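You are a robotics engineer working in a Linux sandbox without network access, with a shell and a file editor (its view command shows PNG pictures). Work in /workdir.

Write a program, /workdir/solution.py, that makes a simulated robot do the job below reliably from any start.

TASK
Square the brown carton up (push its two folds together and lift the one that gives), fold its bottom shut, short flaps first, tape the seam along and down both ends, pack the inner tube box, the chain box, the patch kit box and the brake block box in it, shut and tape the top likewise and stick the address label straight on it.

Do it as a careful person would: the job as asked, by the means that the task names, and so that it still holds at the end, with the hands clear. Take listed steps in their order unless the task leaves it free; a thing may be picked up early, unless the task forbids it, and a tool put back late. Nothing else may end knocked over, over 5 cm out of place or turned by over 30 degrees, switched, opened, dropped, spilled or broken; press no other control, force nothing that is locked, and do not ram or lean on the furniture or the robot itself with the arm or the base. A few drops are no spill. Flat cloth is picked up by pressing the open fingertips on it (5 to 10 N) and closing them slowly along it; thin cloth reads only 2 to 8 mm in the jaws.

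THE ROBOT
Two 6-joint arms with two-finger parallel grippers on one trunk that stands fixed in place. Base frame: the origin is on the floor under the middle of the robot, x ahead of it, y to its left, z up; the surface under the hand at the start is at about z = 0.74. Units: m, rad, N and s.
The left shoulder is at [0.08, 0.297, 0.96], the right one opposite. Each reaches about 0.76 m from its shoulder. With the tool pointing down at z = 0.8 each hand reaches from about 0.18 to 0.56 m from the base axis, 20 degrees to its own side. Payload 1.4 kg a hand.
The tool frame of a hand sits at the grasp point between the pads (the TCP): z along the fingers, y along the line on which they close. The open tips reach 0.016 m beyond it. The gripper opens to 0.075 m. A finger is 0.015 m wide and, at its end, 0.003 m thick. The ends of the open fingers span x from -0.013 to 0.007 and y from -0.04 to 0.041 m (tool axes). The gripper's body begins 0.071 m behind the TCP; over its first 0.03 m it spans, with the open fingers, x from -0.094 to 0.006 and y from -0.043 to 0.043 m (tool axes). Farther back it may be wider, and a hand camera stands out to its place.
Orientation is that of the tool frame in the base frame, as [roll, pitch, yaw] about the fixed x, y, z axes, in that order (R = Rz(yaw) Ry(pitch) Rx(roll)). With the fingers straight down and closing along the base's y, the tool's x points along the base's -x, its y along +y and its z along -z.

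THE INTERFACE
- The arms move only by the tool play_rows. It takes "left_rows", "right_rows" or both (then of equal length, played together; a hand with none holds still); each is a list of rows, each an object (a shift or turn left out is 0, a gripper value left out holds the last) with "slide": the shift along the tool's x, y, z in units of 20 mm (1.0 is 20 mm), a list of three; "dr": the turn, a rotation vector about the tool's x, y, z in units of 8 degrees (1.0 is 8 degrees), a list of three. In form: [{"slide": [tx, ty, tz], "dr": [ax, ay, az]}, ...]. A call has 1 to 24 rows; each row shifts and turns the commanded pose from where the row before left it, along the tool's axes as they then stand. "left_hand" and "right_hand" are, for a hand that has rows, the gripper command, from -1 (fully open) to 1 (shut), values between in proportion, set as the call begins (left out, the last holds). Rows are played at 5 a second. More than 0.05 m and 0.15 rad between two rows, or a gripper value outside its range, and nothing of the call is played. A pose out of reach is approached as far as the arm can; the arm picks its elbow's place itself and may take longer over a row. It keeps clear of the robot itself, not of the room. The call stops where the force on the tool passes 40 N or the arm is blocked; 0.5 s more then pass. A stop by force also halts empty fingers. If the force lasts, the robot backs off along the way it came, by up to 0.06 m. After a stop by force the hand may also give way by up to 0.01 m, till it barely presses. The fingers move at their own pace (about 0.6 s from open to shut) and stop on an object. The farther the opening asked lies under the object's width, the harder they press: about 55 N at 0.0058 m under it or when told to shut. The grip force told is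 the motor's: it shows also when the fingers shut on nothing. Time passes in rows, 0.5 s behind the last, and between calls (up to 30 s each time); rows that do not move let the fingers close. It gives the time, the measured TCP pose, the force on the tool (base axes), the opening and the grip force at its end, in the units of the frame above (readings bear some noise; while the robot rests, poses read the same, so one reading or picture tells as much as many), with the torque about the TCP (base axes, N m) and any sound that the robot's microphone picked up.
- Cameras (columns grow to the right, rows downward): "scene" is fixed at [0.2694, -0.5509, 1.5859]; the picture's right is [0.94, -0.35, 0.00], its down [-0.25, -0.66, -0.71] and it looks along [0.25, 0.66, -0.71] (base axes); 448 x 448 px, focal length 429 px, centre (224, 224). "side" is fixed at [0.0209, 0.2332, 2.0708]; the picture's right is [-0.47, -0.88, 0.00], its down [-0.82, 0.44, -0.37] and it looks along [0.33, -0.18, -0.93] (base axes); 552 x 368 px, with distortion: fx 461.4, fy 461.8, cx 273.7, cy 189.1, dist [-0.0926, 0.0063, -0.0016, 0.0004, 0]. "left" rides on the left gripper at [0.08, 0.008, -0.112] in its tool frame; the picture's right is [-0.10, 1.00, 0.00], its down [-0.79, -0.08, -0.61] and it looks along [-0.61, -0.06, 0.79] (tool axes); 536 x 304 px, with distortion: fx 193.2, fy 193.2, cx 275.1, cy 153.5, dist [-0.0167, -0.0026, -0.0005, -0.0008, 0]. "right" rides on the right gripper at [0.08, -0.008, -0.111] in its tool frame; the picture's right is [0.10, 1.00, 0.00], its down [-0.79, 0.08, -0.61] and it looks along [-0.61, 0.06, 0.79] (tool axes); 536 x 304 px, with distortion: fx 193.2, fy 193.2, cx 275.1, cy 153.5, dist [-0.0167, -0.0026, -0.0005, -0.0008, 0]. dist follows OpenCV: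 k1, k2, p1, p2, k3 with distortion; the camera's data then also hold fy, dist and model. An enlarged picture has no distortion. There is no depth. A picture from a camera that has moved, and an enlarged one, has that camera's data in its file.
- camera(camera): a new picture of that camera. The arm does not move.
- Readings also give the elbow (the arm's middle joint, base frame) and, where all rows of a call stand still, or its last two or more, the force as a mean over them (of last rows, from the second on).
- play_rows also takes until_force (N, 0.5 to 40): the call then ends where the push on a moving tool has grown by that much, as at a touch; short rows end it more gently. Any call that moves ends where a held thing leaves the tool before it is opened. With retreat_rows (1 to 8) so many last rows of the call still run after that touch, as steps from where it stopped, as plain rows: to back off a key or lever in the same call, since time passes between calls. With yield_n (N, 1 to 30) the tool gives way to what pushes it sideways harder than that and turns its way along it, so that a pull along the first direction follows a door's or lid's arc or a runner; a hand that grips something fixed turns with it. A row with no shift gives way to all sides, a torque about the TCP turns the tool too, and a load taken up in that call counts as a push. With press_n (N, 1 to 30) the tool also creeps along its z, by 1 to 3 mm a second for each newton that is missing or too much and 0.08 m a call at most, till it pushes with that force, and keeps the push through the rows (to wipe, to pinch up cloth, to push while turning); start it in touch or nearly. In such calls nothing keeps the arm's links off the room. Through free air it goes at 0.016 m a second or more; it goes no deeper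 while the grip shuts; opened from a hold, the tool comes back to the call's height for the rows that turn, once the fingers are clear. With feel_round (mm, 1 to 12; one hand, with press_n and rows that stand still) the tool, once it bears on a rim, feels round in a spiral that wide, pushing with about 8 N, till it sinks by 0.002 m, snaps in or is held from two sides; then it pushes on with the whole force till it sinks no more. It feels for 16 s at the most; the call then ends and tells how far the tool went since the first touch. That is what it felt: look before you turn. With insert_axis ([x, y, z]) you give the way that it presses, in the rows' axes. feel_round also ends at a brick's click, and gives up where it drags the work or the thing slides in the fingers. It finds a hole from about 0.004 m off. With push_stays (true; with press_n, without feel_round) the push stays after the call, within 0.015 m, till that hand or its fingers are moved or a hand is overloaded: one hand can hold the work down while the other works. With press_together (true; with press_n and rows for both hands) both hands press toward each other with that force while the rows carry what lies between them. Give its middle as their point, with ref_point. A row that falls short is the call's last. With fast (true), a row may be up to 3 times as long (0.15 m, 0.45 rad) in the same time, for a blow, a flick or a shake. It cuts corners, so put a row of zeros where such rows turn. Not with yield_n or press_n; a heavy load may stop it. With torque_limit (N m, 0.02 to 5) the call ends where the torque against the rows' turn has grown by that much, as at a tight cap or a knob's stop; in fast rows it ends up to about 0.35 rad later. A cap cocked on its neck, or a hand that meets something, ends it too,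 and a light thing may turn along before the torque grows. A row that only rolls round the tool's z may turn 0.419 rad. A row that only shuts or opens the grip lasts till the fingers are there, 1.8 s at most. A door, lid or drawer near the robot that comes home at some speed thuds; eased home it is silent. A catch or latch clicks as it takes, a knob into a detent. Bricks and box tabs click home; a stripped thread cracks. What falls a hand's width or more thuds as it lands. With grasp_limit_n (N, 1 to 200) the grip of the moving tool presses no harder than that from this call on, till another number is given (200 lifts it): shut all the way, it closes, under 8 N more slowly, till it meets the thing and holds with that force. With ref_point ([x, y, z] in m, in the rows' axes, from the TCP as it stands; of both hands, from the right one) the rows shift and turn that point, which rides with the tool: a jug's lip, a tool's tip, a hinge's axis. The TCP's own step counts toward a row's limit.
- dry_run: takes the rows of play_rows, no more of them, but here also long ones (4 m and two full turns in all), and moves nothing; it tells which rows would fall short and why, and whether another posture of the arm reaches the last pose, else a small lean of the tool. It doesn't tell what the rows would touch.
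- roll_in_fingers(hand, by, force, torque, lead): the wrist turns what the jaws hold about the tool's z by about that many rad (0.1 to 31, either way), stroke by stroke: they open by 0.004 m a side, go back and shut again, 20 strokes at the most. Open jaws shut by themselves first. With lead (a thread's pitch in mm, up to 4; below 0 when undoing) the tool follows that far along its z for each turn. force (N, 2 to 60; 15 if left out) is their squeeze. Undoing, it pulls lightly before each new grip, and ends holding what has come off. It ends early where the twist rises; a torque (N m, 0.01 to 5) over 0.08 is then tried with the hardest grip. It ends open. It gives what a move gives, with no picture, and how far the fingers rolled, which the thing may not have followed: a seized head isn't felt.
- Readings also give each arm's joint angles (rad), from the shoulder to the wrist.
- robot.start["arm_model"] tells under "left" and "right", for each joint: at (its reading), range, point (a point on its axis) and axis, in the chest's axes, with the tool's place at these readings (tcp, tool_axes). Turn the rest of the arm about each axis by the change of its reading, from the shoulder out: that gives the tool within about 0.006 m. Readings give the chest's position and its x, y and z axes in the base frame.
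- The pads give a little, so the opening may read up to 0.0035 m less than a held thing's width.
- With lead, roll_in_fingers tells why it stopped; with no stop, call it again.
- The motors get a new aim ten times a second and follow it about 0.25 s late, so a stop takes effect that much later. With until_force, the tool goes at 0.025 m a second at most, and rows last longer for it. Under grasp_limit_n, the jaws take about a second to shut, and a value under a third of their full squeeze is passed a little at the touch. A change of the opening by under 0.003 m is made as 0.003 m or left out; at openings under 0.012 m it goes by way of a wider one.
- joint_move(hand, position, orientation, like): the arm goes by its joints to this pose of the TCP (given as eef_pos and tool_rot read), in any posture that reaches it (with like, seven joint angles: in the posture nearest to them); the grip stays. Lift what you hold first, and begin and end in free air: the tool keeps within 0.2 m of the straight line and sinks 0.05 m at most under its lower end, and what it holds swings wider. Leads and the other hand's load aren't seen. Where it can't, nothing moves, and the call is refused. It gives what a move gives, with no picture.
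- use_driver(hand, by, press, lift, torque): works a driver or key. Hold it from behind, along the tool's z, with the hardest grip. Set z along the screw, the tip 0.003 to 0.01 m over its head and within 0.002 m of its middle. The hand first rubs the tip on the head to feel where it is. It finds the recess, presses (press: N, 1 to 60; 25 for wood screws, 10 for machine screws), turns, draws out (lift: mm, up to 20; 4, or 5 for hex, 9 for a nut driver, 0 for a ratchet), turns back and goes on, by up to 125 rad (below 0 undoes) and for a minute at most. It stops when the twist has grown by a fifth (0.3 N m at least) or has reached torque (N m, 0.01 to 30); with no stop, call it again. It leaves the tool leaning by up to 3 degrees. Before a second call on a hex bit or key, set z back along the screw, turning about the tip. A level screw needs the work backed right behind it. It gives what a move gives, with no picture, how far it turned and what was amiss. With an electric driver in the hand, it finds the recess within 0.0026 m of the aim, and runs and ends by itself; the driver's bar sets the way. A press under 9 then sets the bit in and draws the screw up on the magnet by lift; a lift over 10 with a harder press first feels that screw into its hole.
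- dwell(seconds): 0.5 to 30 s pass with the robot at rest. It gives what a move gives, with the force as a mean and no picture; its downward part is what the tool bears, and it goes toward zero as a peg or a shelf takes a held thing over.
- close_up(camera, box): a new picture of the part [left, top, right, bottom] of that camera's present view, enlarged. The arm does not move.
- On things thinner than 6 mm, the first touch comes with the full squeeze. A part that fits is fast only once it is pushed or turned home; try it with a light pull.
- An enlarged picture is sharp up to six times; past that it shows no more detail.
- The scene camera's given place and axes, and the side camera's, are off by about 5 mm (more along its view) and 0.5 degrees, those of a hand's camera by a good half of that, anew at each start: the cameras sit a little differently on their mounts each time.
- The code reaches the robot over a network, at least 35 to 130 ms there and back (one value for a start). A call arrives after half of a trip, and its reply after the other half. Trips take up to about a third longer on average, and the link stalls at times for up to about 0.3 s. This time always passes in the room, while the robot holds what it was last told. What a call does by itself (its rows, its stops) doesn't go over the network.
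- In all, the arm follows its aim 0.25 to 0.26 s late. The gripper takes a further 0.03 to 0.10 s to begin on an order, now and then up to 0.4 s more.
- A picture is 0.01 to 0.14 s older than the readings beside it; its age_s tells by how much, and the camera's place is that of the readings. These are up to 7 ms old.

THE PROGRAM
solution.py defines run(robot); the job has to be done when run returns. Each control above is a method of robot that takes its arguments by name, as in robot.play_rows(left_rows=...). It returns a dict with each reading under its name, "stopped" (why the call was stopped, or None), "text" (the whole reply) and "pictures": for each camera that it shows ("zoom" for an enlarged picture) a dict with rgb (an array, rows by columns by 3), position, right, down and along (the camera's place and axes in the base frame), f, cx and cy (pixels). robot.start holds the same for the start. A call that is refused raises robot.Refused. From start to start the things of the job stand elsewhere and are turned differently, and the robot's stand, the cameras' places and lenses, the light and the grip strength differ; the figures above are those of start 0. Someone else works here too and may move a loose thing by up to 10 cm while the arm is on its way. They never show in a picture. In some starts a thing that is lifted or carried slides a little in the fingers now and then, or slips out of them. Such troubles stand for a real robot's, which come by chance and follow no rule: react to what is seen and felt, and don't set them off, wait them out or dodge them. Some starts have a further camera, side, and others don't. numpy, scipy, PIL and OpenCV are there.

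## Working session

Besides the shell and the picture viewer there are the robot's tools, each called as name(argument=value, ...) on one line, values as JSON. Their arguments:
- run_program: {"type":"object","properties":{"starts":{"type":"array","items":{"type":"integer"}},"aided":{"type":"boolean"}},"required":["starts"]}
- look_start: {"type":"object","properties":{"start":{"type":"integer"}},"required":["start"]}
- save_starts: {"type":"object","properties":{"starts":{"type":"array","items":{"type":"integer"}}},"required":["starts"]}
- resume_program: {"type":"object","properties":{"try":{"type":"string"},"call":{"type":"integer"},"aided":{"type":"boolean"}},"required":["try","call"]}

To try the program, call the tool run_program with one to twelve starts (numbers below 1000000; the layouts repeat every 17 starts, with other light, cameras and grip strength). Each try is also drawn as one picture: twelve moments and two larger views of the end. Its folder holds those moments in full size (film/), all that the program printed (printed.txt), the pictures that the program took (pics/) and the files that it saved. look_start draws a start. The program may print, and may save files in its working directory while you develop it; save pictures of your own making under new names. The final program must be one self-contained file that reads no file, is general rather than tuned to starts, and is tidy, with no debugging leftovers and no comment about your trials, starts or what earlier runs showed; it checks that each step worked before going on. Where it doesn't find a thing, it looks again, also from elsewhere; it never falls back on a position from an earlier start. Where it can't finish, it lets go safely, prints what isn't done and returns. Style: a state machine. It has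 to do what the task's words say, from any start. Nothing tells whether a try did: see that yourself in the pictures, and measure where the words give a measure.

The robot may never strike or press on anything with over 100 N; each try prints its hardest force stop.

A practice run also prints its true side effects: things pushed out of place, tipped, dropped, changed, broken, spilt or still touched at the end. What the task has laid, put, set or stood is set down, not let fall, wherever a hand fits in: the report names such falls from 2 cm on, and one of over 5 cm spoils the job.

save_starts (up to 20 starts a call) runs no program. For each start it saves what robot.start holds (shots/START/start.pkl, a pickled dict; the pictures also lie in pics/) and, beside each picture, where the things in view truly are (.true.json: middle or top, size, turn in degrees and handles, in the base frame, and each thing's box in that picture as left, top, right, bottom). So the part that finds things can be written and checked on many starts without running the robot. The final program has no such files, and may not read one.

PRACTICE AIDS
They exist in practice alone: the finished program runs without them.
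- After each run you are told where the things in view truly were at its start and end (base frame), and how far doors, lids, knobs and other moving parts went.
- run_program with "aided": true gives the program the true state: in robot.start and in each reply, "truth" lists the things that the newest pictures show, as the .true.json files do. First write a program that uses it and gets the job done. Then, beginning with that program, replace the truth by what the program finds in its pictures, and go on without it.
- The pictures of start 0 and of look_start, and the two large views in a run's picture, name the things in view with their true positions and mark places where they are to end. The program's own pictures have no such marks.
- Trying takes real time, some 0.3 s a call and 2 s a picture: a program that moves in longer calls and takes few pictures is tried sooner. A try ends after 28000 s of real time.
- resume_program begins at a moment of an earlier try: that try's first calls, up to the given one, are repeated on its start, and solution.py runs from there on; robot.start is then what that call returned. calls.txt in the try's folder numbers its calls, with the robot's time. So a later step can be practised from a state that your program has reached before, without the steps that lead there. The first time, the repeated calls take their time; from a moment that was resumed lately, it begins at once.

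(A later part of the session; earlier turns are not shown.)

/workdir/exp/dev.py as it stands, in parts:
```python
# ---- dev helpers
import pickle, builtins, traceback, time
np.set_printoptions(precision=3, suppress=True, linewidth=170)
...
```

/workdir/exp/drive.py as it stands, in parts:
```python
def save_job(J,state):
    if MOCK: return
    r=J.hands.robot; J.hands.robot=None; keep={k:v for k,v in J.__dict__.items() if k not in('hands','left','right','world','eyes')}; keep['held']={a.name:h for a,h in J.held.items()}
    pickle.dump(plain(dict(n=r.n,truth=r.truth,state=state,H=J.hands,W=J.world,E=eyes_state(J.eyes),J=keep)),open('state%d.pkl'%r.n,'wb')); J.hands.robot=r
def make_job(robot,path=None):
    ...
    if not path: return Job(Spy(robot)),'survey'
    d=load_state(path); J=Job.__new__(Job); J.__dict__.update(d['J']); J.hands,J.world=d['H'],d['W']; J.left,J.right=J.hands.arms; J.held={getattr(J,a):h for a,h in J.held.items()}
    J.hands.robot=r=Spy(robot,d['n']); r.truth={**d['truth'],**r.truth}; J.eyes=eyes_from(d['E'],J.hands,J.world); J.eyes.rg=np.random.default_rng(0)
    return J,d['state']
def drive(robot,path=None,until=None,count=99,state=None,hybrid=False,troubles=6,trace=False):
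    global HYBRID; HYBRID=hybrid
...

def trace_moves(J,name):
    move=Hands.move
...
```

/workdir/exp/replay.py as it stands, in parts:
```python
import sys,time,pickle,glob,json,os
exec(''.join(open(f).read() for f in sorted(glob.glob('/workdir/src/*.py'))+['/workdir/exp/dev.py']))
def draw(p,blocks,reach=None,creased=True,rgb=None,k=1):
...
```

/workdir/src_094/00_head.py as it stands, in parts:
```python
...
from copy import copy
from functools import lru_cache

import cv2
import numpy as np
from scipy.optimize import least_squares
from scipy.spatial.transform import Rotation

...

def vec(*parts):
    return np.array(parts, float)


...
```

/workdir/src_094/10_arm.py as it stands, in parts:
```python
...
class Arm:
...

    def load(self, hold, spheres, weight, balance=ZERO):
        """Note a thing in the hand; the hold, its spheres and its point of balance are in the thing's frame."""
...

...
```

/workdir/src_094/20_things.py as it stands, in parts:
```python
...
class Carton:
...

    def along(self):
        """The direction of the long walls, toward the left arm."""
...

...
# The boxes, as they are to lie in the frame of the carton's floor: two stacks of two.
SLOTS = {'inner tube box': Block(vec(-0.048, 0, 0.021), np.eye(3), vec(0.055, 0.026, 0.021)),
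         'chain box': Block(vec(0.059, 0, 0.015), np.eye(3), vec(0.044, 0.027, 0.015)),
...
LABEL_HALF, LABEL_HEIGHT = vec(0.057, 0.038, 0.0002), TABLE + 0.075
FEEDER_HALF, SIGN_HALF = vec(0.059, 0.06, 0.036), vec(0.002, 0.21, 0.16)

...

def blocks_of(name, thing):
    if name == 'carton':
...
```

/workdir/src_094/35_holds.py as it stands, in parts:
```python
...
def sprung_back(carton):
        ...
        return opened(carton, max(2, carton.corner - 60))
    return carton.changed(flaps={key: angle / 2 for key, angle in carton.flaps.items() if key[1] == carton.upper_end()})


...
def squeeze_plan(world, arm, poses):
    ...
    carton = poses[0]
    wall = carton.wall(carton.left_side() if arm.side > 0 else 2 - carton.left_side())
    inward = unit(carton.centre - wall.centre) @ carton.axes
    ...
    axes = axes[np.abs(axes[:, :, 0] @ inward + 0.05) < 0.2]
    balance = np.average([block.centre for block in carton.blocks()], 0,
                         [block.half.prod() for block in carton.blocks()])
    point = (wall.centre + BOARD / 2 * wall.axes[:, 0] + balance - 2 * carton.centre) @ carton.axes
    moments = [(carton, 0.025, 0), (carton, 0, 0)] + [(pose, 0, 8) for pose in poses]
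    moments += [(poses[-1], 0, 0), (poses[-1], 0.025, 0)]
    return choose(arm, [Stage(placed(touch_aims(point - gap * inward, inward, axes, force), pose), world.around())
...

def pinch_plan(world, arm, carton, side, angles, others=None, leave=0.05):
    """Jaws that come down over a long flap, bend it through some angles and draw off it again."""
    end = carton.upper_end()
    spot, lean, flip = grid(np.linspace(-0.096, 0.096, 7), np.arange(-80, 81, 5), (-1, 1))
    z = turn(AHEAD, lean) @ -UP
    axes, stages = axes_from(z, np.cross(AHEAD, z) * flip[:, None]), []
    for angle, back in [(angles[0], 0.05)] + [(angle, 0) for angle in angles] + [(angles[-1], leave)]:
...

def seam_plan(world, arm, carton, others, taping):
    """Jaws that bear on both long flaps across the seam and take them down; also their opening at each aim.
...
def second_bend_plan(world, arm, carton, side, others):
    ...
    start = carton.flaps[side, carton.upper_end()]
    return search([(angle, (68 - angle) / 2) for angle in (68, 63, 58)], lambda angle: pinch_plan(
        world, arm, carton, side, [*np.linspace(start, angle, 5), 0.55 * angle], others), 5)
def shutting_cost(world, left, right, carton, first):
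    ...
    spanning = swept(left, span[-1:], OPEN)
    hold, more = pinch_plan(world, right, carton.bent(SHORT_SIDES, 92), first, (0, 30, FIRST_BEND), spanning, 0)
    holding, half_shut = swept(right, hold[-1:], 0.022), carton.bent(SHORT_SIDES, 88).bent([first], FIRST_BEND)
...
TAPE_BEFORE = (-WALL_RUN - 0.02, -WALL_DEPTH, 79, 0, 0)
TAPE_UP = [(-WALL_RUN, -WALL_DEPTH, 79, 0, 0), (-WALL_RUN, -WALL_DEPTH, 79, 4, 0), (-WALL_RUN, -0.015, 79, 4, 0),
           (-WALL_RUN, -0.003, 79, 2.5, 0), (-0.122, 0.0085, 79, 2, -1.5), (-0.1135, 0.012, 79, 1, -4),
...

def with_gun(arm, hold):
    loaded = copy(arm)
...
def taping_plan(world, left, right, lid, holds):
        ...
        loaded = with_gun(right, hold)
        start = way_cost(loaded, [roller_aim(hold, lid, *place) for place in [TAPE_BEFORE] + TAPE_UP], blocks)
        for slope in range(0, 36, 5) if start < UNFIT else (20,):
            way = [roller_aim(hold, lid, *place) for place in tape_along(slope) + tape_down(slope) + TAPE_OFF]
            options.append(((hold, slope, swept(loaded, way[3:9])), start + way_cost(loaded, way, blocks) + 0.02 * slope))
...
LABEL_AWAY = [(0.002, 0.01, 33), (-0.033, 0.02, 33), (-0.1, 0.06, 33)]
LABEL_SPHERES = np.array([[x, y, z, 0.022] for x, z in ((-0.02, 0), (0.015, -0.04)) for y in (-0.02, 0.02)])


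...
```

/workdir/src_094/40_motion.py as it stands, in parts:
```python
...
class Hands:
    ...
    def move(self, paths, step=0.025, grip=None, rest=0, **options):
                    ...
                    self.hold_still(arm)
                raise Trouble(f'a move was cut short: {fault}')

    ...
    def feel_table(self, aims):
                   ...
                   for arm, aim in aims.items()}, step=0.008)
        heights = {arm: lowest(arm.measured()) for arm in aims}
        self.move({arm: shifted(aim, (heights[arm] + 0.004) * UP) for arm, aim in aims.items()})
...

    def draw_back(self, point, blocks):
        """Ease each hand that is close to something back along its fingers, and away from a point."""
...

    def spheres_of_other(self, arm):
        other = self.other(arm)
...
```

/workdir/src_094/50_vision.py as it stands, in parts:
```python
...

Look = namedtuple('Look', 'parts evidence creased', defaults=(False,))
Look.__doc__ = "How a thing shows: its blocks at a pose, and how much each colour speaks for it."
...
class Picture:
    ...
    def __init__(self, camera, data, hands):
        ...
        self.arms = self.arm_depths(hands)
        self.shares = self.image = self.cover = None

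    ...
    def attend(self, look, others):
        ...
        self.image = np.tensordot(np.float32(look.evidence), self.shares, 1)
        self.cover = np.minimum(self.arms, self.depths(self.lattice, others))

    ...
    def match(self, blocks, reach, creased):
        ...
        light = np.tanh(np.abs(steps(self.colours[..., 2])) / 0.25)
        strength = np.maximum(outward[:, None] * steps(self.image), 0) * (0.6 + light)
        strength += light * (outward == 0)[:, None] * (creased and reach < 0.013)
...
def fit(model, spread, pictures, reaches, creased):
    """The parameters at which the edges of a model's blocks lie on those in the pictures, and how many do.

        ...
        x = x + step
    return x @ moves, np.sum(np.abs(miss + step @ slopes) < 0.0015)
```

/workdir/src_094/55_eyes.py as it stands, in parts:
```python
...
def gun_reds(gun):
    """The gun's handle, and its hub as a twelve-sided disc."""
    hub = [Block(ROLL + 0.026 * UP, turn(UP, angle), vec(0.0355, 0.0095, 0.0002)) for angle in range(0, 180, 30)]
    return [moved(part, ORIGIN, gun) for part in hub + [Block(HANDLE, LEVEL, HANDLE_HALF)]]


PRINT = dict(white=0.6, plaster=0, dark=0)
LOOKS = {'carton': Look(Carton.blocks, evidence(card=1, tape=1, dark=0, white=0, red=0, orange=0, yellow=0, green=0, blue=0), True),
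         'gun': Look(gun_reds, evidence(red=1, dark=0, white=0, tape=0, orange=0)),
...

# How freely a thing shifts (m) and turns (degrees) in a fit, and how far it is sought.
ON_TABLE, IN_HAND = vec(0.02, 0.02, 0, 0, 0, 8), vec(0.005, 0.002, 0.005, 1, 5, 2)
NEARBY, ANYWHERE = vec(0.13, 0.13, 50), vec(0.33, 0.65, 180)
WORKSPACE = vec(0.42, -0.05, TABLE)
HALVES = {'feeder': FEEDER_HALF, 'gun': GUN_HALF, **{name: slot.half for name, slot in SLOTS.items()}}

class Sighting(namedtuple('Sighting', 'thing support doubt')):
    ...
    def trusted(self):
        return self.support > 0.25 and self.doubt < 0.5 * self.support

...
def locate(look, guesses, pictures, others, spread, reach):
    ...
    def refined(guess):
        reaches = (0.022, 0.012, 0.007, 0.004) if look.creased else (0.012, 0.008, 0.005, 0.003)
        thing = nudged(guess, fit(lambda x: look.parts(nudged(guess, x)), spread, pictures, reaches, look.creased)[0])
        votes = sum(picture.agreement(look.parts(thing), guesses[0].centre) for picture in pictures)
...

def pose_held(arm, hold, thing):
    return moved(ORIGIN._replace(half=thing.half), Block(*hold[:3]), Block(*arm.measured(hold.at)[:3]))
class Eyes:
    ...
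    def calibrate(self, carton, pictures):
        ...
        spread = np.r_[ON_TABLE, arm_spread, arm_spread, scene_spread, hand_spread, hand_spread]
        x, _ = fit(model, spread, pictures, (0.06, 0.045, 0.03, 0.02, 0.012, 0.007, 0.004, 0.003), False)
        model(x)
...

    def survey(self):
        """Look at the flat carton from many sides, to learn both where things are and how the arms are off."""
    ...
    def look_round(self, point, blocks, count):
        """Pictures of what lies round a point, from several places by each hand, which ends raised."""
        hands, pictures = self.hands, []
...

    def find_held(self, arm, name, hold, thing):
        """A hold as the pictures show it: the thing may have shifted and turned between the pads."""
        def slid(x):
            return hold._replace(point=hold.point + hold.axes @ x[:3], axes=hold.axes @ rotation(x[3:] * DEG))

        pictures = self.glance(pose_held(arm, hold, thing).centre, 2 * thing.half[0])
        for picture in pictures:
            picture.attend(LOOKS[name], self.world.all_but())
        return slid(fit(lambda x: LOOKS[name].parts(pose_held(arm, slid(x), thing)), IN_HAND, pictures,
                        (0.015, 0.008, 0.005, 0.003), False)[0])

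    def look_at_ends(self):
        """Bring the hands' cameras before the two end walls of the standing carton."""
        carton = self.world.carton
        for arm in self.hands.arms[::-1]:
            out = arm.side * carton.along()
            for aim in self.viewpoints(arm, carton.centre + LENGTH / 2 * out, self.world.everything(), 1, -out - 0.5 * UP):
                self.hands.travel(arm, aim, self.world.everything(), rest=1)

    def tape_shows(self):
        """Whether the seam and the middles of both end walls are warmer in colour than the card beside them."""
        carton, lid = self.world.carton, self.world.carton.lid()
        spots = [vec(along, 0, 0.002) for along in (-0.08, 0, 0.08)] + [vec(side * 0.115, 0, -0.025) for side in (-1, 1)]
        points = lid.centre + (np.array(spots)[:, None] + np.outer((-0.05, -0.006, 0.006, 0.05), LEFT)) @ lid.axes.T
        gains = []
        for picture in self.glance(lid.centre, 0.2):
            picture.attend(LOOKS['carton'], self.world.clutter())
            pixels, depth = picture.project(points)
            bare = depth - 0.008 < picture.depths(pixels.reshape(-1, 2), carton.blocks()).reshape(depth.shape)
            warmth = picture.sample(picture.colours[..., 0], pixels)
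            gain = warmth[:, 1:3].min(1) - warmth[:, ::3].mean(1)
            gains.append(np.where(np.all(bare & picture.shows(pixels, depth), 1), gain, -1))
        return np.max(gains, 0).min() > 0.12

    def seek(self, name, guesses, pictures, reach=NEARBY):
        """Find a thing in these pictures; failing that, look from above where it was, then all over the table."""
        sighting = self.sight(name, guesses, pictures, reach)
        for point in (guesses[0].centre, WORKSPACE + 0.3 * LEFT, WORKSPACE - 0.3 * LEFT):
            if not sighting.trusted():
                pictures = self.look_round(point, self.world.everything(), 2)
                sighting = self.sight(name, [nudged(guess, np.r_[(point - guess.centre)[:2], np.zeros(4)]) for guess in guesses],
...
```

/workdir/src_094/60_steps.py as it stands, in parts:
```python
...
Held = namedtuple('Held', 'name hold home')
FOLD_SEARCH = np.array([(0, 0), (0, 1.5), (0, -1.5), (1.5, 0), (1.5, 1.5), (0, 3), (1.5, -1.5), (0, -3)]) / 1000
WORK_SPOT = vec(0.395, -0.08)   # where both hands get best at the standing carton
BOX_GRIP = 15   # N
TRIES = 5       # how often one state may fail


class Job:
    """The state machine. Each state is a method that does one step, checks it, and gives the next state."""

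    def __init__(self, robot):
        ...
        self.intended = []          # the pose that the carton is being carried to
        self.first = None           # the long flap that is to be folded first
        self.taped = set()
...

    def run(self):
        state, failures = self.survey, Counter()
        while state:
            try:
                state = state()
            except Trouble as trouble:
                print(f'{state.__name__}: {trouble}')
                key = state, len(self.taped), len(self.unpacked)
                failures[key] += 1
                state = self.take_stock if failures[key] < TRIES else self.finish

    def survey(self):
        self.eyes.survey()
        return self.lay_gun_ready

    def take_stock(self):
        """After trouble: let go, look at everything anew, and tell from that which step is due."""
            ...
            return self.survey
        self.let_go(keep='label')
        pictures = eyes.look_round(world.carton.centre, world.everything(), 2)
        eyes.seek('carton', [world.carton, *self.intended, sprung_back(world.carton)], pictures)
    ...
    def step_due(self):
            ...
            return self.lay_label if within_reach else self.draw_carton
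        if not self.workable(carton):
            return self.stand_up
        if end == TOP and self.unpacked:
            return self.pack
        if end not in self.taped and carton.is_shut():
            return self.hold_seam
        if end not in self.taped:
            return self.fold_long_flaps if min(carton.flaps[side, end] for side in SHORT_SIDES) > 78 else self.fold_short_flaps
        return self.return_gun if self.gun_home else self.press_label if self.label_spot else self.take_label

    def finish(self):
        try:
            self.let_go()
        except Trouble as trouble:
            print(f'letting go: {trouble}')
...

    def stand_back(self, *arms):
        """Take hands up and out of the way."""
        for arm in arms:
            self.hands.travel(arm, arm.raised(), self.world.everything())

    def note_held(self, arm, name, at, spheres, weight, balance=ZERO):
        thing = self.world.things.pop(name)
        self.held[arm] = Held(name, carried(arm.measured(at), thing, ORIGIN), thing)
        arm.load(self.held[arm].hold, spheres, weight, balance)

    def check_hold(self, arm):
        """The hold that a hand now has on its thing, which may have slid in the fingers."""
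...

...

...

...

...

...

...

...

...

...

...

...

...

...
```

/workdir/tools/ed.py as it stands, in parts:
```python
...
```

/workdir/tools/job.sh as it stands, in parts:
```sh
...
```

View /workdir/view/a.png

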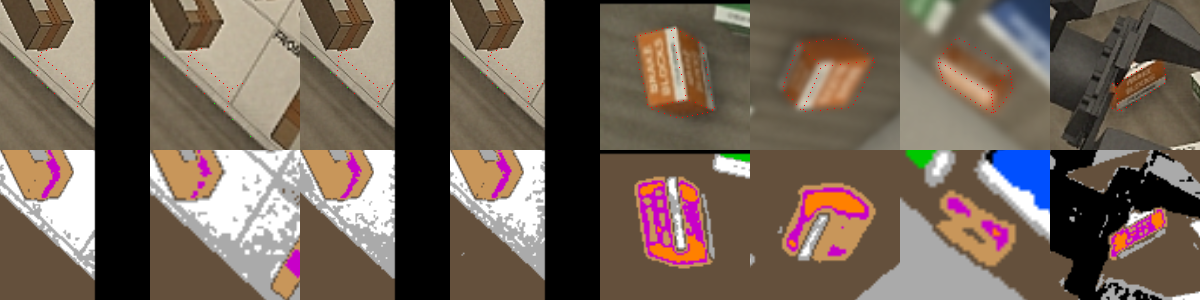

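```bash
cd /workdir/tools; python3 - <<'EOF'
from ed import *
sub('00','''def vec(*parts):''','''class Slip(Trouble):
    """A held thing has slid in the fingers, or out of them."""


def vec(*parts):''')
sub('00','from scipy.optimize import least_squares\n','')
sub('exp/dev.py','import pickle, builtins','from scipy.optimize import least_squares\nimport pickle, builtins')

# ---- loads
sub('20','''def blocks_of(name, thing):''','''def load_of(name, thing):
    """Spheres that fill a carried thing, its weight, and its point of balance."""
    if name == 'gun':
        return GUN_SPHERES, GUN_WEIGHT, ROLL
    if name == 'label':
        return LABEL_SPHERES, 0, ZERO
    return np.c_[corners_of(ORIGIN._replace(half=thing.half - 0.008)), np.full(8, 0.012)], BOX_WEIGHTS[name], ZERO


def blocks_of(name, thing):''')
L="LABEL_SPHERES = np.array([[x, y, z, 0.022] for x, z in ((-0.02, 0), (0.015, -0.04)) for y in (-0.02, 0.02)])\n"
sub('35',L,''); sub('20','FEEDER_HALF, SIGN_HALF',L+'FEEDER_HALF, SIGN_HALF')
sub('10','def load(self, hold, spheres, weight, balance=ZERO):','def load(self, hold, spheres, weight, balance):')

# ---- vision
sub('50',"Look = namedtuple('Look', 'parts evidence creased', defaults=(False,))","Look = namedtuple('Look', 'parts evidence creased printed', defaults=(False, False))")
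sub('50','self.shares = self.image = self.cover = None','self.shares = self.image = self.outline = self.cover = None')
sub('50','''        self.cover = np.minimum(self.arms''','''        self.outline = self.image + 0.6 * look.printed * self.shares[list(PALETTE).index('white')]
        self.cover = np.minimum(self.arms''')
sub('50','outward[:, None] * steps(self.image)','outward[:, None] * steps(self.outline)')
sub('55','''PRINT = dict(white=0.6, plaster=0, dark=0)
''','''def box_look(**colours):
    return Look(alone, evidence(white=0, plaster=0, dark=0, **colours), printed=True)


''')
between('55',"         'inner tube box'","\n# How freely","""         'inner tube box': box_look(blue=1),
         'chain box': box_look(yellow=1, tape=0, card=-0.3),
         'patch kit box': box_look(green=1),
         'brake block box': box_look(orange=1, tape=0.8, red=0, card=0)}
""")
sub('55','vec(0.0355, 0.0095, 0.0002)','vec(0.0345, 0.0092, 0.0002)')
sub('55','hub + [Block(HANDLE, LEVEL, HANDLE_HALF)]','hub + [Block(HANDLE, LEVEL, HANDLE_HALF - vec(0.002, 0.0005, 0.001))]')
sub('55','self.doubt < 0.5 * self.support','self.doubt < 0.6 * self.support')
between('55','    def find_held','    def seek','''    def find_held(self, arm, name, hold, thing):
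        """A hold as the pictures show it: the thing may have shifted and turned between the pads."""
        def parts(guess):
            return LOOKS[name].parts(pose_held(arm, guess, thing))

        def refined(guess):
            found = slid(guess, fit(lambda x: parts(slid(guess, x)), IN_HAND, pictures, (0.012, 0.008, 0.005, 0.003), False))
            return Sighting(found, *sum(picture.agreement(parts(found), centre) for picture in pictures))

        centre = pose_held(arm, hold, thing).centre
        pictures = self.glance(centre, 2 * thing.half[0])
        for picture in pictures:
            picture.attend(LOOKS[name], self.world.all_but())
        near, *turned = (refined(slid(hold, vec(0, 0, 0, 0, angle, 0))) for angle in (0, -26, -13, 13, 26))
        return max([near._replace(support=1.05 * near.support)] + turned, key=Sighting.worth).thing

    def tape_gains(self, picture):
        """By how much the seam and the middles of the end walls are warmer in colour than the card beside them."""
        carton, lid = self.world.carton, self.world.carton.lid()
        spots = [vec(along, 0, 0.002) for along in (-0.08, 0, 0.08)] + [vec(side * 0.115, 0, -0.025) for side in (-1, 1)]
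        points = lid.centre + (np.array(spots)[:, None] + np.outer((-0.05, -0.006, 0.006, 0.05), LEFT)) @ lid.axes.T
        facing = dot(unit(picture.pose.centre - points), (np.array([UP, UP, UP, -AHEAD, AHEAD]) @ lid.axes.T)[:, None])
        picture.attend(LOOKS['carton'], self.world.clutter())
        pixels, depth = picture.project(points)
        warmth = np.where(picture.shows(pixels, depth) & (facing > 0.25), picture.sample(picture.colours[..., 0], pixels), np.nan)
        return np.nan_to_num(warmth[:, 1:3].min(1) - np.fmax(warmth[:, 0], warmth[:, 3]))

    def tape_shows(self):
        """Whether tape is to be seen all along the seam and on both end walls; the hands look where need be."""
        hands, carton, blocks = self.hands, self.world.carton, self.world.everything()
        shows = self.tape_gains(self.close_up(carton.centre, 0.2)) > TAPE_GAIN
        for arm in hands.arms:
            out = arm.side * carton.along()
            for aim in self.viewpoints(arm, carton.centre + LENGTH / 2 * out, blocks, 3, -out - 0.7 * UP):
                if not shows.all():
                    hands.travel(arm, aim, blocks, rest=1)
                    shows |= self.tape_gains(self.shoot(arm)) > TAPE_GAIN
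            hands.travel(arm, arm.raised(), blocks)
        return shows.all()

''')
sub('55','''        carton, lid = self.world.carton, self.world.carton.lid()
        spots''','''        lid = self.world.carton.lid()
        spots''')
sub('55','HALVES = {','TAPE_GAIN = 0.12    # how much warmer in colour tape is than card, at least\nHALVES = {')
sub('55','def pose_held(','''def slid(hold, x):
    return hold._replace(point=hold.point + hold.axes @ x[:3], axes=hold.axes @ rotation(x[3:] * DEG))


def pose_held(''')
sub('50',', and how many do.','.')
sub('50','return x @ moves, np.sum(np.abs(miss + step @ slopes) < 0.0015)','return x @ moves')
sub('55','reaches, look.creased)[0])','reaches, look.creased))'); sub('55','x, _ = fit(','x = fit(')
EOF
cd ..; OMP_NUM_THREADS=1 python3 /tmp/t9.py "" 094_start101 094_start103 094_start100 092 | cut -c1-130
```

```text
101 64 gun 0.3s [ 1. -1. -3.] [-0.8  1.5  0.5] -1 -1 +0  tilt+0.4 | -2 +1 -1  tilt+1.4 |
101 242 gun 0.6s [ 2. -3. -4.] [ 1.1 -0.3 -1.1] -0 -4 +0  tilt-0.7 | +3 +0 +2  tilt-1.2 |
101 272 gun 0.4s [ 3. -1. -2.] [0.7 0.1 0.9] -0 -1 -2  tilt+0.8 | -3 -3 -3  tilt+0.8 |
101 351 gun 0.5s [ 2. -3. -3.] [ 0.3  0.  -0.6] +1 -4 +0  tilt-0.5 | +4 -0 +2  tilt-0.6 |
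101 370 gun 0.5s [-1. -1. -4.] [ 1.2 -1.2  0.7] -2 -1 +1  tilt+1.1 | -1 -1 -3  tilt+1.2 |
101 454 gun 0.6s [-1. -1. -5.] [-0.2 15.3 -0.5] -18 -1 +0  tilt-14.9 | +3 +1 +2  tilt+0.1 |
101 468 gun 0.5s [-1. -3. -5.] [ 1.1 14.2  1.2] -2 -0 +18  tilt-14.5 | -2 -3 -2  tilt-1.2 |
101 531 gun 0.7s [ 1. -0. -6.] [0.5 4.3 1.4] -6 +1 -2  tilt-4.5 | +3 +1 +1  tilt-0.3 |
101 559 gun 0.4s [ 1. -2. -5.] [ 0.9 -1.4  0.2] -1 +1 +0  tilt-0.7 | -1 -1 -3  tilt+0.9 |
101 635 inner 0.4s [  1.  -2. -10.] [0.5 6.2 0.5] -0 +9 +9  tilt-4.7 | +2 +0 -0  tilt+0.9 |
101 665 chain 0.2s [-2. -0. -4.] [ 0.1 -6.3 -0.3] +1 +1 +0  tilt-0.6 | +3 +1 -4  tilt+5.3 |
101 698 chain 0.3s [-2.  1. -0.] [-0.8  2.2 -0.5] -1 +5 +1  tilt-1.6 | -1 +3 -1  tilt+0.5 |
101 734 patch 0.3s [-4. -3. -2.] [-0.4  1.2 -1. ] -1 -1 +3  tilt+0.5 | +3 +0 -0  tilt+1.7 |
101 777 brake 0.3s [ 4.  3. -3.] [0.1 0.2 0.7] -3 +6 -2  tilt-0.5 | +2 +3 -1  tilt-0.3 |
101 808 brake 0.3s [-0.  1.  0.] [-0.6 -0.4 -1. ] -1 +3 -2  tilt+0.2 | -0 +3 -2  tilt+0.2 |
101 996 gun 0.5s [-1. -1. -4.] [0.6 0.1 0.1] -1 +0 +2  tilt-1.0 | +4 +0 +1  tilt-1.1 |
103 64 gun 0.4s [ 2. -1. -2.] [ 0.1 -1.  -0.5] -3 -2 +1  tilt+0.2 | -1 -1 -1  tilt+1.0 |
103 314 gun 0.5s [ 3.  0. -3.] [-0.1 -2.4 -0.3] -6 -0 +2  tilt+0.3 | -3 +1 -5  tilt+2.3 |
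103 404 gun 0.6s [-4.  3. -3.] [0.6 3.6 1.3] -4 -1 +2  tilt-4.8 | +3 -6 +0  tilt-1.3 |
103 428 gun 0.5s [ 2. -1.  1.] [ 0.  6. -0.] -3 -1 +6  tilt-7.0 | -4 -3 +1  tilt-1.1 |
103 516 gun 0.7s [-3.  0. -3.] [0.8 0.3 0.1] -1 -4 +1  tilt-0.8 | +3 -6 -1  tilt-0.7 |
103 547 gun 0.5s [ 5. -4. -1.] [ 0.3  1.6 -1. ] -2 +4 +2  tilt-2.1 | -4 -3 +1  tilt-0.7 |
100 64 gun 0.3s [ 1.  1. -1.] [ 0.1 -0.6  0.8] -11 +0 +3  tilt+0.5 | -11 +1 +1  tilt+1.1 |
100 397 gun 0.6s [-4.  0.  0.] [ 0.3 -1.  -1. ] -5 +3 +6  tilt-1.5 | -6 +3 +2  tilt-2.5 |
092 63 gun 0.3s [ 2. -3. -1.] [-0.5 -0.5  1.8] +3 -8 +3  tilt-0.1 | -0 -3 +1  tilt+0.4 |
092 283 gun 0.6s [-0.  1. -3.] [ 0.9 -0.6 -0.4] +1 +3 +3  tilt+0.3 | +3 +2 +3  tilt-0.5 |
092 311 gun 0.4s [ 6. -1. -7.] [0.5 1.1 0.1] +7 +3 -1  tilt-1.4 | +1 -2 -7  tilt-0.3 |
092 382 inner 0.4s [ 4.  1. -6.] [-0.9  1.1  0. ] +5 +6 +2  tilt-0.7 | +4 -1 +0  tilt+0.5 |
092 414 chain 0.3s [-1. -0. -2.] [0.1 0.5 1.4] +4 +2 +2  tilt-0.7 | +4 +2 -0  tilt-0.6 |
092 446 chain 0.4s [-0.  2.  2.] [-0.  -0.1  1.1] -0 +4 -2  tilt-0.7 | +2 +2 -0  tilt-0.1 |
092 476 patch 0.3s [-2. -0.  0.] [-0.1  0.5  0.6] +2 -0 +1  tilt+0.5 | -0 -0 +1  tilt+0.2 |
092 504 patch 0.4s [ 4.  4. -5.] [-0.   0.4 -0.3] +7 +3 +0  tilt-0.8 | +3 -3 -1  tilt-0.7 |
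092 532 brake 0.3s [ 1.  2. -1.] [ 0.1  2.  -0.2] +0 +3 +1  tilt-0.5 | +2 +1 -1  tilt+0.9 |
092 564 brake 0.3s [-2. -1.  1.] [-0.3 -1.2 -0.8] +4 +4 -2  tilt-0.7 | +3 +2 -2  tilt+0.3 |
092 678 gun 0.5s [-1. -1.  1.] [ 0.4 -0.2 -1.9] +6 -3 +2  tilt-0.7 | +5 -0 +0  tilt-1.0 |
092 707 gun 0.3s [ 3. -2. -0.] [ 0.3  1.1 -0.8] +4 +2 +2  tilt-0.8 | +3 -1 +1  tilt+0.2 |
092 743 gun 0.4s [ 2.  2. -3.] [ 0.4  2.5 -0.4] -0 +3 +2  tilt-0.3 | +2 +1 +4  tilt+1.1 |
```

```bash
cd /workdir/tools; python3 - <<'EOF'
from ed import *
sub('55','ROLL + 0.026 * UP','ROLL + 0.025 * UP')
# ---- motion
sub('40',"raise Trouble(f'a move was cut short: {fault}')","raise (Slip if 'left the tool' in str(fault) else Trouble)(f'a move was cut short: {fault}')")
between('40',"        heights = {arm: lowest","    def draw_back",'''        return {arm: lowest(arm.measured()) for arm in aims}

    def feel_ahead(self, arm, direction, reach):
        """Creep along a direction until the tool stays behind its aim; give how far it got."""
        start = arm.aim
        for way in np.arange(0.004, reach, 0.002):
            self.move({arm: shifted(start, way * direction)})
            reached = (arm.measured(start.at).point - start.point) @ direction
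            if way - reached > 0.004:
                return reached
        raise Trouble(f'the {arm.name} hand met nothing')

''')
# ---- holds
sub('35','''    return carton.changed(flaps={key: angle / 2 for key, angle in carton.flaps.items() if key[1] == carton.upper_end()})
''','''    end = carton.upper_end()
    free = LONG_SIDES if min(carton.flaps[side, end] for side in LONG_SIDES) > 60 else range(4)
    return carton.changed(flaps={(side, end): 0.56 * carton.flaps[side, end] for side in free})
''')
sub('20','''    def along(self):''','''    def side_of(self, arm):
        """The short side that is nearer to an arm."""
        return self.left_side() if arm.side > 0 else 2 - self.left_side()

    def along(self):''')
between('35',"    wall = carton.wall(carton.left_side() if arm.side","    balance = ",'''    wall = carton.wall(carton.side_of(arm))
    inward, normal = unit(carton.centre - wall.centre) @ carton.axes, -wall.axes[:, 0] @ carton.axes
    lean, toward, roll = grid((56, 60), np.arange(0, 360, 5), np.arange(0, 360, 5))
    axes = axes_from(normal, UP) @ turn(UP, toward) @ turn(LEFT, lean) @ turn(UP, roll)
    axes = axes[np.abs(axes[:, :, 0] @ normal + 0.05) < 0.2]
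''')
sub('35','''balance - 2 * carton.centre) @ carton.axes
''','''balance - 2 * carton.centre) @ carton.axes
    point += 0.02 * (normal - inward)   # toward the sharper corner, so that the squeeze squares the carton
''')
between('35','def pinch_plan','def seam_plan','''def pinch_plan(world, arm, poses, side, others=None, leave=0.05):
    """Jaws that come down over a standing flap, go with it through the carton's poses and draw off it again."""
    flaps = [pose.flap(side, pose.upper_end()) for pose in poses]
    spot, lean, flip = grid(np.linspace(-1, 1, 7) * (flaps[0].half[1] - 0.012), np.arange(-80, 81, 5), (-1, 1))
    z = turn(AHEAD, lean) @ -UP
    axes, stages = axes_from(z, np.cross(AHEAD, z) * flip[:, None]), []
    for i, back in [(0, 0.05)] + [(i, 0) for i in range(len(poses))] + [(-1, leave)]:
        blocks = [block._replace(margin=-0.003) for block in poses[i].blocks()]
        blocks.append(flaps[i]._replace(half=flaps[i].half + back * AHEAD))
        stages.append(Stage(placed(Aim((0.018 + back) * UP + spot[:, None] * LEFT, axes), flaps[i]),
                            world.around() + blocks, 0, others))
    return choose(arm, stages, 0.014, rigid=True)


def bend_plan(world, arm, carton, side, angles, others, leave=0.05):
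    return pinch_plan(world, arm, [carton.bent([side], angle) for angle in angles], side, others, leave)


def truing_plan(world, arms, carton, goal):
    """Both hands on the short flaps of the standing tube, which they draw to a goal and a little past square."""
    poses = [carton.toward(goal, min(part, 1)).changed(corner=carton.corner + (92 - carton.corner) * part)
             for part in (0, 0.25, 0.5, 0.75, 1, 1.2, 1)]
    ways, total, others = {}, 0, None
    for arm in arms:
        ways[arm], cost = pinch_plan(world, arm, poses, carton.side_of(arm), others)
        total, others = total + cost, swept(arm, ways[arm][-2:], 0.034)
    return ways, total


''')
sub('35','lambda angle: pinch_plan(','lambda angle: bend_plan('); sub('35','hold, more = pinch_plan(','hold, more = bend_plan('); sub('60','lambda carton, others: pinch_plan(','lambda carton, others: bend_plan(')
between('35','TAPE_UP = [','def with_gun','''TAPE_UP = [(-WALL_RUN, -WALL_DEPTH, 79, 0, 0), (-WALL_RUN, -WALL_DEPTH, 79, 4, 0), (-WALL_RUN, -0.02, 79, 4, 0)]
TAPE_CLIMB = [(-WALL_RUN + 0.8 * rise, rise - 0.003, 79, 2.5, 0) for rise in np.arange(0, 0.035, 0.006)]
TAPE_OVER = [(-0.108, ROLLER_RADIUS, 79, 1.5, -4), (-0.015, ROLLER_RADIUS, 92, 1, -4.5)]
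TAPE_OFF = [(WALL_RUN + 0.012, -0.04, 42, 0, 0), (WALL_RUN + 0.045, -0.02, 56, 0, 0), (WALL_RUN + 0.05, 0.045, 60, 0, 0)]


def tape_along(slope):
    return [(0.03, ROLLER_RADIUS, 70, 1, -4.5), (0.06, ROLLER_RADIUS, 45, 1, -4.5), (0.085, ROLLER_RADIUS, slope, 0.5, -4)]


def tape_round(slope):
    return [(0.108, ROLLER_RADIUS, slope, 0.5, -4), (0.122, 0.0085, slope, 0, -1), (WALL_RUN, -0.005, slope, 0, 0)]


def tape_down(slope):
    return [(WALL_RUN, -0.009, slope, -4, 0), (WALL_RUN, 0.002 - WALL_DEPTH, slope + 6, -4, -0.5),
            (WALL_RUN, 0.002 - WALL_DEPTH, slope + 6, 0, 0)]


''')
sub('35','[TAPE_BEFORE] + TAPE_UP], blocks)','[TAPE_BEFORE] + TAPE_UP + TAPE_CLIMB[:4] + TAPE_OVER], blocks)')
sub('35','tape_along(slope) + tape_down(slope) + TAPE_OFF','tape_along(slope) + tape_round(slope) + tape_down(slope) + TAPE_OFF')

# ---- steps
between('60','FOLD_SEARCH','WORK_SPOT',"FOLD_RISES = (0, 0.0015, -0.001, 0.0025, -0.002)    # heights at which the right fold is tried, from its middle\n")
sub('60','TRIES = 5       # how often one state may fail','TRIES = 9       # how often a state may come round without the job getting on')
sub('00','from functools import lru_cache\n','from functools import lru_cache\nfrom itertools import cycle\n')
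sub('60',"        self.first = None ","""        self.rises = cycle(FOLD_RISES)
        self.seam = None            # the aim with which the left hand holds the long flaps down
        self.passes = Counter()     # how often each end has been gone over with the gun
        self.first = None """)
between('60','    def run(self):','    def survey','''    def run(self):
        state, visits = self.survey, Counter()
        while state:
            key = state, len(self.taped), len(self.unpacked)
            visits[key] += 1
            state = self.attempt(state if visits[key] <= TRIES else self.finish)

    def attempt(self, state):
        try:
            return state()
        except Trouble as trouble:
            print(f'{state.__name__}: {trouble}')
            with_seam_held = state in (self.tape, self.retrieve_gun) and self.seam
            return self.retrieve_gun if with_seam_held and isinstance(trouble, Slip) else self.take_stock

''')
sub('60',"        self.let_go(keep='label')\n","        self.seam = None\n        self.let_go(self.hands.arms, keep='label')\n")
between('60',"        if not self.workable(carton):\n            return self.stand_up\n        if end == TOP","        if end not in self.taped:\n",'''        if end not in self.taped and carton.is_shut():
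            return self.check_tape
        loose = not self.taped and max(carton.flaps.values()) < 35
        if loose and abs(carton.corner - 90) > 10 or not self.workable(carton):
            return self.true_up if loose else self.stand_up
        if end == TOP and self.unpacked:
            return self.pack
''')
sub('60','            self.let_go()\n','            self.let_go(self.hands.arms)\n')
between('60','    def stand_back','    def release','''    def stand_back(self, *arms):
        """Take hands up and out of the way; one that the other bars goes after it."""
        for arm in arms[:-1]:
            with suppress(Trouble):
                self.hands.travel(arm, arm.raised(), self.world.everything())
        for arm in arms[::-1]:
            self.hands.travel(arm, arm.raised(), self.world.everything())

    def note_held(self, arm, name, hold, home):
        self.held[arm] = Held(name, hold, home)
        arm.load(hold, *load_of(name, home))

    def note_gripped(self, arm, name, at):
        thing = self.world.things.pop(name)
        self.note_held(arm, name, carried(arm.measured(at), thing, ORIGIN), thing)

    def check_hold(self, arm):
        """The hold that a hand now has on its thing, which may have slid in the fingers."""
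        name, hold, home = self.held[arm]
        arm.unload()
        self.note_held(arm, name, self.eyes.find_held(arm, name, hold, home), home)
        return self.held[arm].hold

''')
between('60','    def let_go','    # ---- the gun','''    def let_go(self, arms, keep=None):
        """Draw hands off whatever they touch, lay down what they hold, and raise them."""
        hands, world = self.hands, self.world
        for arm, (name, hold, home) in list(self.held.items()):
            if name != 'label' and hands.grip(arm, 0, grip_for(name)) < 0.012:
                fallen = pose_held(arm, hold, home)
                world.things[name] = home._replace(centre=vec(*fallen.centre[:2], home.centre[2]),
                                                   axes=turn(UP, bearing(fallen.axes[:, 0])))
                arm.unload()
                del self.held[arm]
        for arm in arms:
            if arm not in self.held and arm.opening < hands.width(arm) - 0.001:
                hands.grip(arm, min(OPEN, hands.width(arm) + 0.018))
        for arm in arms:
            with suppress(Trouble):
                hands.draw_back(arm, world.carton.centre if world.things else WORKSPACE, world.everything())
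        self.stand_back(*[arm for arm in arms if arm not in self.held])
        for arm, (name, hold, home) in list(self.held.items()):
            if name != 'label':
                self.put_down(arm, free_place(world, arm, name, hold, home))
            elif name != keep:
                hands.travel(arm, label_aim(home, hold, *LABEL_DOWN[0]), world.everything())
                self.release(arm, [label_aim(home, hold, *place) for place in LABEL_DOWN], 0.008)
            self.stand_back(arm)

''')
between('40','    def draw_back','    def spheres_of_other','''    def draw_back(self, arm, point, blocks):
        """Ease a hand that is close to something back along its fingers, and away from a point."""
        if clearance(*arm.spheres(arm.true_joints(arm.read)), blocks) < 0.015:
            away = 0.015 * unit(arm.aim.point - point) + 0.01 * UP - 0.035 * arm.aim.axes[:, 2] * (len(arm.cargo) == 0)
            self.move({arm: [shifted(arm.aim, ZERO), shifted(arm.aim, away)]}, step=0.01)

''')
sub('60','BOX_GRIP = 15   # N\n','')
sub('60','\n\nclass Job:','''

def grip_for(name):
    """How hard a thing is gripped, in N."""
    return 15 if name in SLOTS else 200


class Job:''')
sub('60','hands.grip(arm, 0, BOX_GRIP)','hands.grip(arm, 0, grip_for(name))')
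sub('60',"self.note_held(self.right, 'gun', ZERO, GUN_SPHERES, GUN_WEIGHT, ROLL)","self.note_gripped(self.right, 'gun', ZERO)")
between('60',"        spheres = np.c_[corners_of","        hands.move({arm: shifted(arm.aim, 0.05","        self.note_gripped(arm, name, TIP)\n")
between('60',"        self.note_held(left, 'label', TIP","        hands.move({left: way[2]}","        self.note_held(left, 'label', hold, world.things.pop('label'))\n")
sub('60','''    def return_gun(self):''','''    def retrieve_gun(self):
        """Get the gun ready to be gripped anew, while the left hand goes on holding the seam."""
        self.hands.move({self.left: self.seam}, step=0.008)
        self.let_go([self.right])
        gun = self.world.things['gun']
        gun = self.eyes.seek('gun', [gun], self.eyes.look_round(gun.centre, self.world.everything(), 2))
        if not self.gun_is_ready():
            self.move_gun(gun_aside(self.world, self.right, gun))
        return self.tape

    def return_gun(self):''')
sub('55','''from several places by each hand, which ends raised."""''','''from several places by each hand that is free; it ends raised."""''')
sub('55','''        for arm in hands.arms:
            for i, aim in enumerate''','''        for arm in [arm for arm in hands.arms if not arm.aim.force.any()]:
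            for i, aim in enumerate''')
between('60','    def open_up','    def square_up','''    def squeeze_folds(self):
        """Feel for the two folds, push them together and lift the right one; tell whether the carton opened."""
        hands, world, left, right = self.hands, self.world, self.left, self.right
        spots, backs, heights = {}, dict.fromkeys(hands.arms, 0.012), dict.fromkeys(hands.arms, 0)

        def plan(flat):
            spots.update({arm: best_of([fold_spot(world, arm, flat)], 'reach the folds') for arm in hands.arms})
            return {arm: [fold_aim(arm, flat, spots[arm], 2, 0, backs[arm], 0.03)] for arm in hands.arms}

        def on_fold(arm, corner, squeeze, back=0.0, above=0.0):
            aim = fold_aim(arm, carton, spots[arm], corner, squeeze, backs[arm] + back, heights[arm] + above)
            return aim._replace(force=aim.force - 3 * UP * (arm is left and not above))

        def on_folds(*moments):
            return {arm: [on_fold(arm, *moment) for moment in moments] for arm in hands.arms}

        self.approach('carton', plan, 0)
        carton = world.carton
        heights = hands.feel_table({arm: on_fold(arm, 0, 0) for arm in hands.arms})
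        heights[right] += next(self.rises)
        hands.move({left: on_fold(left, 2, 0), right: on_fold(right, 2, 0, -0.008, 0.001)}, step=0.005)
        hands.settle(right, within=0.001)
        backs[right] -= 0.008 + hands.feel_ahead(right, carton.along(), 0.04)
        hands.move({right: on_fold(right, 2, 0, 0.002)})
        hands.settle(right, within=0.0007, tries=4)
        hands.move(on_folds((2, 0, -0.001), (2, 3), (2, 19)), step=0.006)
        hands.move(on_folds((14, 19)), step=0.004)
        pushed = carton.changed(carton.centre + backs[left] * carton.along())
        if self.eyes.find('carton', opened(pushed, 14), tilted(opened(pushed, 2), 5), opened(pushed, 2)).corner < 7:
            hands.move(on_folds((2, 19), (2, 0, 0.01, 0.012), (2, 0, 0.012, 0.03)), step=0.008)
            self.eyes.find('carton', opened(pushed, 2))
            return False
        hands.move(on_folds(*[(angle, max(3, 190 / angle)) for angle in np.linspace(14, 90, 9)]), step=0.008)
        hands.move(on_folds(*[(angle, 1) for angle in range(80, 20, -10)], (27, 0, 0.03, 0.004)), step=0.012)
        return self.eyes.find('carton', opened(pushed, 27)).corner > 12

    def open_up(self):
        """Open the flat carton at its folds, which have to be met to a millimetre or two."""
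        for _ in range(3):
            if not self.slide_flat():
                break
        if not any(self.squeeze_folds() for _ in range(2)):
            raise Trouble('neither fold gives')
        return self.square_up

''')
sub('60','''    # ---- shutting an end
''','''    def true_up(self):
        """Take the standing tube by its short flaps, and draw it square and to a place where it can be shut."""
        hands, world = self.hands, self.world
        square = world.carton.squared()

        def rate(pose):
            return pose, 0 if truing_plan(world, hands.arms, world.carton, pose)[1] < UNFIT and self.workable(pose) else UNFIT

        goal = best_of([search(self.places(square), rate, 0)], 'work on the carton')
        paths = dict(zip(hands.arms, self.approach('carton', lambda carton: best_of(
            [truing_plan(world, hands.arms, carton, goal)], 'square the carton'), 0.034)))
        hands.move({arm: path[:2] for arm, path in paths.items()}, step=0.012)
        if min(hands.grip(arm, 0) for arm in paths) < 0.0012:
            raise Trouble('the jaws missed a flap')
        self.intended = [goal]
        hands.move({arm: path[2:-1] for arm, path in paths.items()}, step=0.008)
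        hands.move({}, grip=dict.fromkeys(paths, 0.025), rest=3)
        hands.move({arm: path[-1] for arm, path in paths.items()})
        self.eyes.find('carton', goal)
        return self.step_due()

    # ---- shutting an end
''')
sub('60',"*TAPE_UP[-1])])","*TAPE_OVER[-1])])")
sub('60','''            raise Trouble('the long flaps did not go down')
''','''            raise Trouble('the long flaps did not go down')
        self.seam = left.aim
''')
between('60','    def tape(self):','    # ---- packing','''    def rolling(self, *places):
        """The aims that put the gun's roller at places on the carton."""
        return [roller_aim(self.held[self.right].hold, self.world.carton.lid(), *place) for place in places]

    def roll(self, places, shift=ZERO):
        """Take the roller through places, shifted in the lid's frame; give where in that frame it has come to."""
        lid, right = self.world.carton.lid(), self.right
        self.hands.move({right: [shifted(aim, lid.axes @ shift, aim.force) for aim in self.rolling(*places)]}, step=0.007)
        return (right.measured(right.aim.at).point - lid.centre) @ lid.axes

    def taping_slope(self):
        return best_of([taping_plan(self.world, *self.hands.arms, self.world.carton.lid(), [self.held[self.right].hold])],
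                       'tape the seam')[1]

    def tape(self):
        """Take the gun, and roll the tape up the right end wall and along half of the seam."""
        hands, world, left, right = self.hands, self.world, self.left, self.right
        self.take_gun(TAPING_HOLDS, [taping_plan(world, left, right, world.carton.lid(), [hold])[1] for hold in TAPING_HOLDS])
        gripped = self.held[right].hold
        hands.move({right: shifted(right.aim, 0.08 * UP)}, step=0.015)
        self.approach('carton', lambda carton: {right: self.rolling(TAPE_BEFORE)}, None)
        if norm(rotation_vector(gripped.axes.T @ self.check_hold(right).axes)) > 6 * DEG:
            raise Slip('the gun has turned in the fingers')
        self.taping_slope()
        hands.move({right: self.rolling(TAPE_BEFORE)})
        hands.settle(right)
        wall = self.roll(TAPE_UP)[0]
        if abs(wall + WALL_RUN) > 0.015:
            raise Trouble('the roller did not meet the end wall')
        if not any(self.roll([place])[0] > wall + 0.016 for place in TAPE_CLIMB) or self.roll(TAPE_OVER)[0] < -0.04:
            raise Trouble('the roller did not get over the edge')
        return self.tape_far_end

    def tape_far_end(self):
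        """Roll on along the seam and down the left end wall, where the left hand braces the carton, and tear the tape off."""
        hands, world, left, right = self.hands, self.world, self.left, self.right
        carton, slope, self.seam = world.carton, self.taping_slope(), None
        hands.move({left: [shifted(left.aim, ZERO), shifted(left.aim, 0.03 * UP + 0.05 * carton.along())]}, step=0.012)
        self.stand_back(left)
        seen = self.eyes.find('carton', carton, sprung_back(carton))
        if apart(seen, carton) > 0.02 or not seen.is_shut():
            raise Trouble('the carton did not stay shut and in its place')
        felt = np.clip(self.roll(tape_along(slope))[2] - ROLLER_RADIUS + 0.003, -0.008, 0.008) * UP
        (over, brace), = self.approach('carton', lambda carton: {left: best_of([brace_plan(
            world, left, carton.lid(), swept(right, self.rolling(*tape_round(slope), *tape_down(slope))))], 'brace the carton')}, 0)
        hands.move({left: [shifted(brace, ZERO), brace]}, step=0.006)
        self.roll(tape_round(slope)[:-1], felt)
        if not any(self.roll(tape_round(slope)[-1:], felt + more * AHEAD)[2] < felt[2] + 0.002 for more in (0, 0.006, 0.012, 0.018)):
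            raise Trouble('the roller did not get over the edge')
        if self.roll(tape_down(slope), felt)[2] > felt[2] - 0.03:
            raise Trouble('the roller did not get down the end wall')
        self.passes[carton.upper_end()] += 1
        hands.move({left: [shifted(brace, ZERO), over]}, step=0.01)
        self.stand_back(left)
        hands.move({right: self.rolling(*TAPE_OFF)}, step=0.015)
        self.put_down(right, self.held[right].home)
        return self.check_tape

    def check_tape(self):
        """See that the flaps stay down by themselves, and that the tape runs down both end walls; else go over it again."""
        self.stand_back(*self.hands.arms)
        carton = self.eyes.find('carton', self.world.carton, sprung_back(self.world.carton))
        if not carton.is_shut():
            raise Trouble('the tape does not hold the flaps')
        if not self.eyes.tape_shows() and self.passes[carton.upper_end()] < 3:
            return self.hold_seam if self.workable(carton) else self.stand_up
        self.taped.add(carton.upper_end())
        self.world.things['carton'] = carton.bent(range(4), 90).changed(corner=90)
        return self.return_gun if TOP in self.taped else self.lay_on_side

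''')
EOF
cd ..; python3 - <<'EOF'
s=open('exp/drive.py').read()
a=s.index("def drive("); b=s.index("def trace_moves")
s=s[:a]+'''def drive(robot,path=None,until=None,count=199,state=None,hybrid=False,troubles=6,trace=False):
    global HYBRID; HYBRID=hybrid
    J,st=make_job(robot,path); state=getattr(J,state or st); visits=Counter(); left=[troubles]; roll=Job.roll; feel=Hands.feel_ahead
    if trace: trace_moves(J,trace)
    def _roll(s,places,*a):
        r=roll(s,places,*a)
        if MOCK: return r+vec(.012*(places[-1][3]==2.5),0,0)
        log('   roll #%d'%s.hands.robot.n,np.round(places[-1],3),(r*1e3).round()); return r
    def _feel(s,*a):
        if MOCK: return .016
        r=feel(s,*a); log('   felt %.1f'%(r*1e3)); return r
    Job.roll=_roll; Hands.feel_ahead=_feel; init=Trouble.__init__
    def _print(text):
        log('PRINT',text); MOCK or builtins.print(text[:150]); e=sys.exc_info()[1]
        if not isinstance(e,Trouble): return
        log('TROUBLE',e,'#%d'%J.hands.robot.n,[f.name+':%d'%f.lineno for f in traceback.extract_tb(e.__traceback__)[1:]]); left[0]-=1
        if 'posture' in str(e): log(*[w[:200] for w in WHY[-2:]],sep='\\n')
        elif not MOCK: log(*[astr(J.hands,a) for a in J.hands.arms],sep='\\n')
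    globals()['print']=_print
    while state and count and left[0]>=0:
        key=state,len(J.taped),len(J.unpacked); visits[key]+=1
        if visits[key]>TRIES: state=J.finish
        log('=== #%d %s t=%.0f cpu=%.0f'%(J.hands.robot.n,state.__name__,J.hands.reply['time_s'],time.process_time()),cstr(J.world.carton) if MOCK and J.world.things else ''); count-=1; WHY.clear()
        try: state=J.attempt(state)
        except Exception:
            log(traceback.format_exc()); raise
        save_job(J,state and state.__name__)
        if state and state.__name__==until: break
    log('=== end #%d'%J.hands.robot.n)
    return J

'''+s[b:]
s=s.replace("not in('hands',","not in('rises','hands',").replace("J.__dict__.update(d['J']);","J.__dict__.update({'rises':cycle(FOLD_RISES),'seam':None,'passes':Counter(),**d['J']});")
s=s.replace("    return J,d['state']","    if d['state']=='tape' and not J.seam: J.seam=J.left.aim\n    return J,d['state']")
open('exp/drive.py','w').write(s)
EOF
cat exp/why.py | head -30; cat tools/mockall.sh; tools/job.sh "None,troubles=0"; (tools/mockall.sh 14 0 2>&1 | tail -20 | cut -c1-200)
```

```text
_choose=choose; _way_cost=way_cost; WHY=[]
def explain(arm,stages,aims,opening,cost):
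    o=[]
    for i,(s,a) in enumerate(zip(stages,aims)):
        q=arm.solve(a); c=arm.command_for(a); sp=arm.spheres(q,opening)
        if joint_slack(c)<.03: o.append('%d:joints%s'%(i,(c/DEG).round().astype(int)))
        tl=arm.spheres(c,opening)[0]-arm.shift; O=s.others
        for k,P,B,o2 in [(b.centre.round(2),sp[0],[b],None) for b in s.blocks]+[('trunk*',tl,TRUNK,None)]+([('arm',sp[0],[],(O.true,O.radii+.01)),('arm*',tl,[],(O.told,O.radii+.015))] if O else []):
            g=clearance(P[:,None],sp[1][:,None],B,o2)
            if g.min()<0: o.append('%d:%s sph%d/%d %.0fmm'%(i,k,g.argmin(),len(g),1e3*g.min()))
    WHY.append('%s %s %.0f of %d: %s'%(__import__('sys')._getframe(2).f_code.co_name,arm.name,cost,len(stages),'; '.join(o[:6])))
def choose(arm,stages,opening=None,rigid=False):
    aims,cost=_choose(arm,stages,opening,rigid)
    if cost>=UNFIT: explain(arm,stages,aims,opening,cost)
    return aims,cost
def way_cost(arm,aims,blocks,opening=None,others=None):
    cost=_way_cost(arm,aims,blocks,opening,others)
    if cost>=UNFIT and (len(WHY)<3 or MOCK): explain(arm,[Stage(a,blocks,0,others) for a in aims],aims,opening,cost)
    return cost
#!/bin/bash
cd /workdir; export OMP_NUM_THREADS=1; mkdir -p /tmp/m; echo "${@:-$(seq 0 16)}" | tr ' ' '\n' | xargs -P2 -I{} sh -c 'LAY={} python3 tools/mock.py $(({}%17)) > /tmp/m/{}.txt 2>&1'
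for n in ${@:-$(seq 0 16)}; do echo "$n: $(grep -c '^===' /tmp/m/$n.txt) $(grep -E 'TROUBLE|Done|Error' /tmp/m/$n.txt | cut -c1-130 | head -3) $(tail -1 /tmp/m/$n.txt | cut -d, -f2)"; done
14: 10 TROUBLE the roller did not meet the end wall #146 ['tape:2285']  cpu 17.2
0: 10 TROUBLE the roller did not meet the end wall #145 ['tape:2285']  cpu 19.3
```

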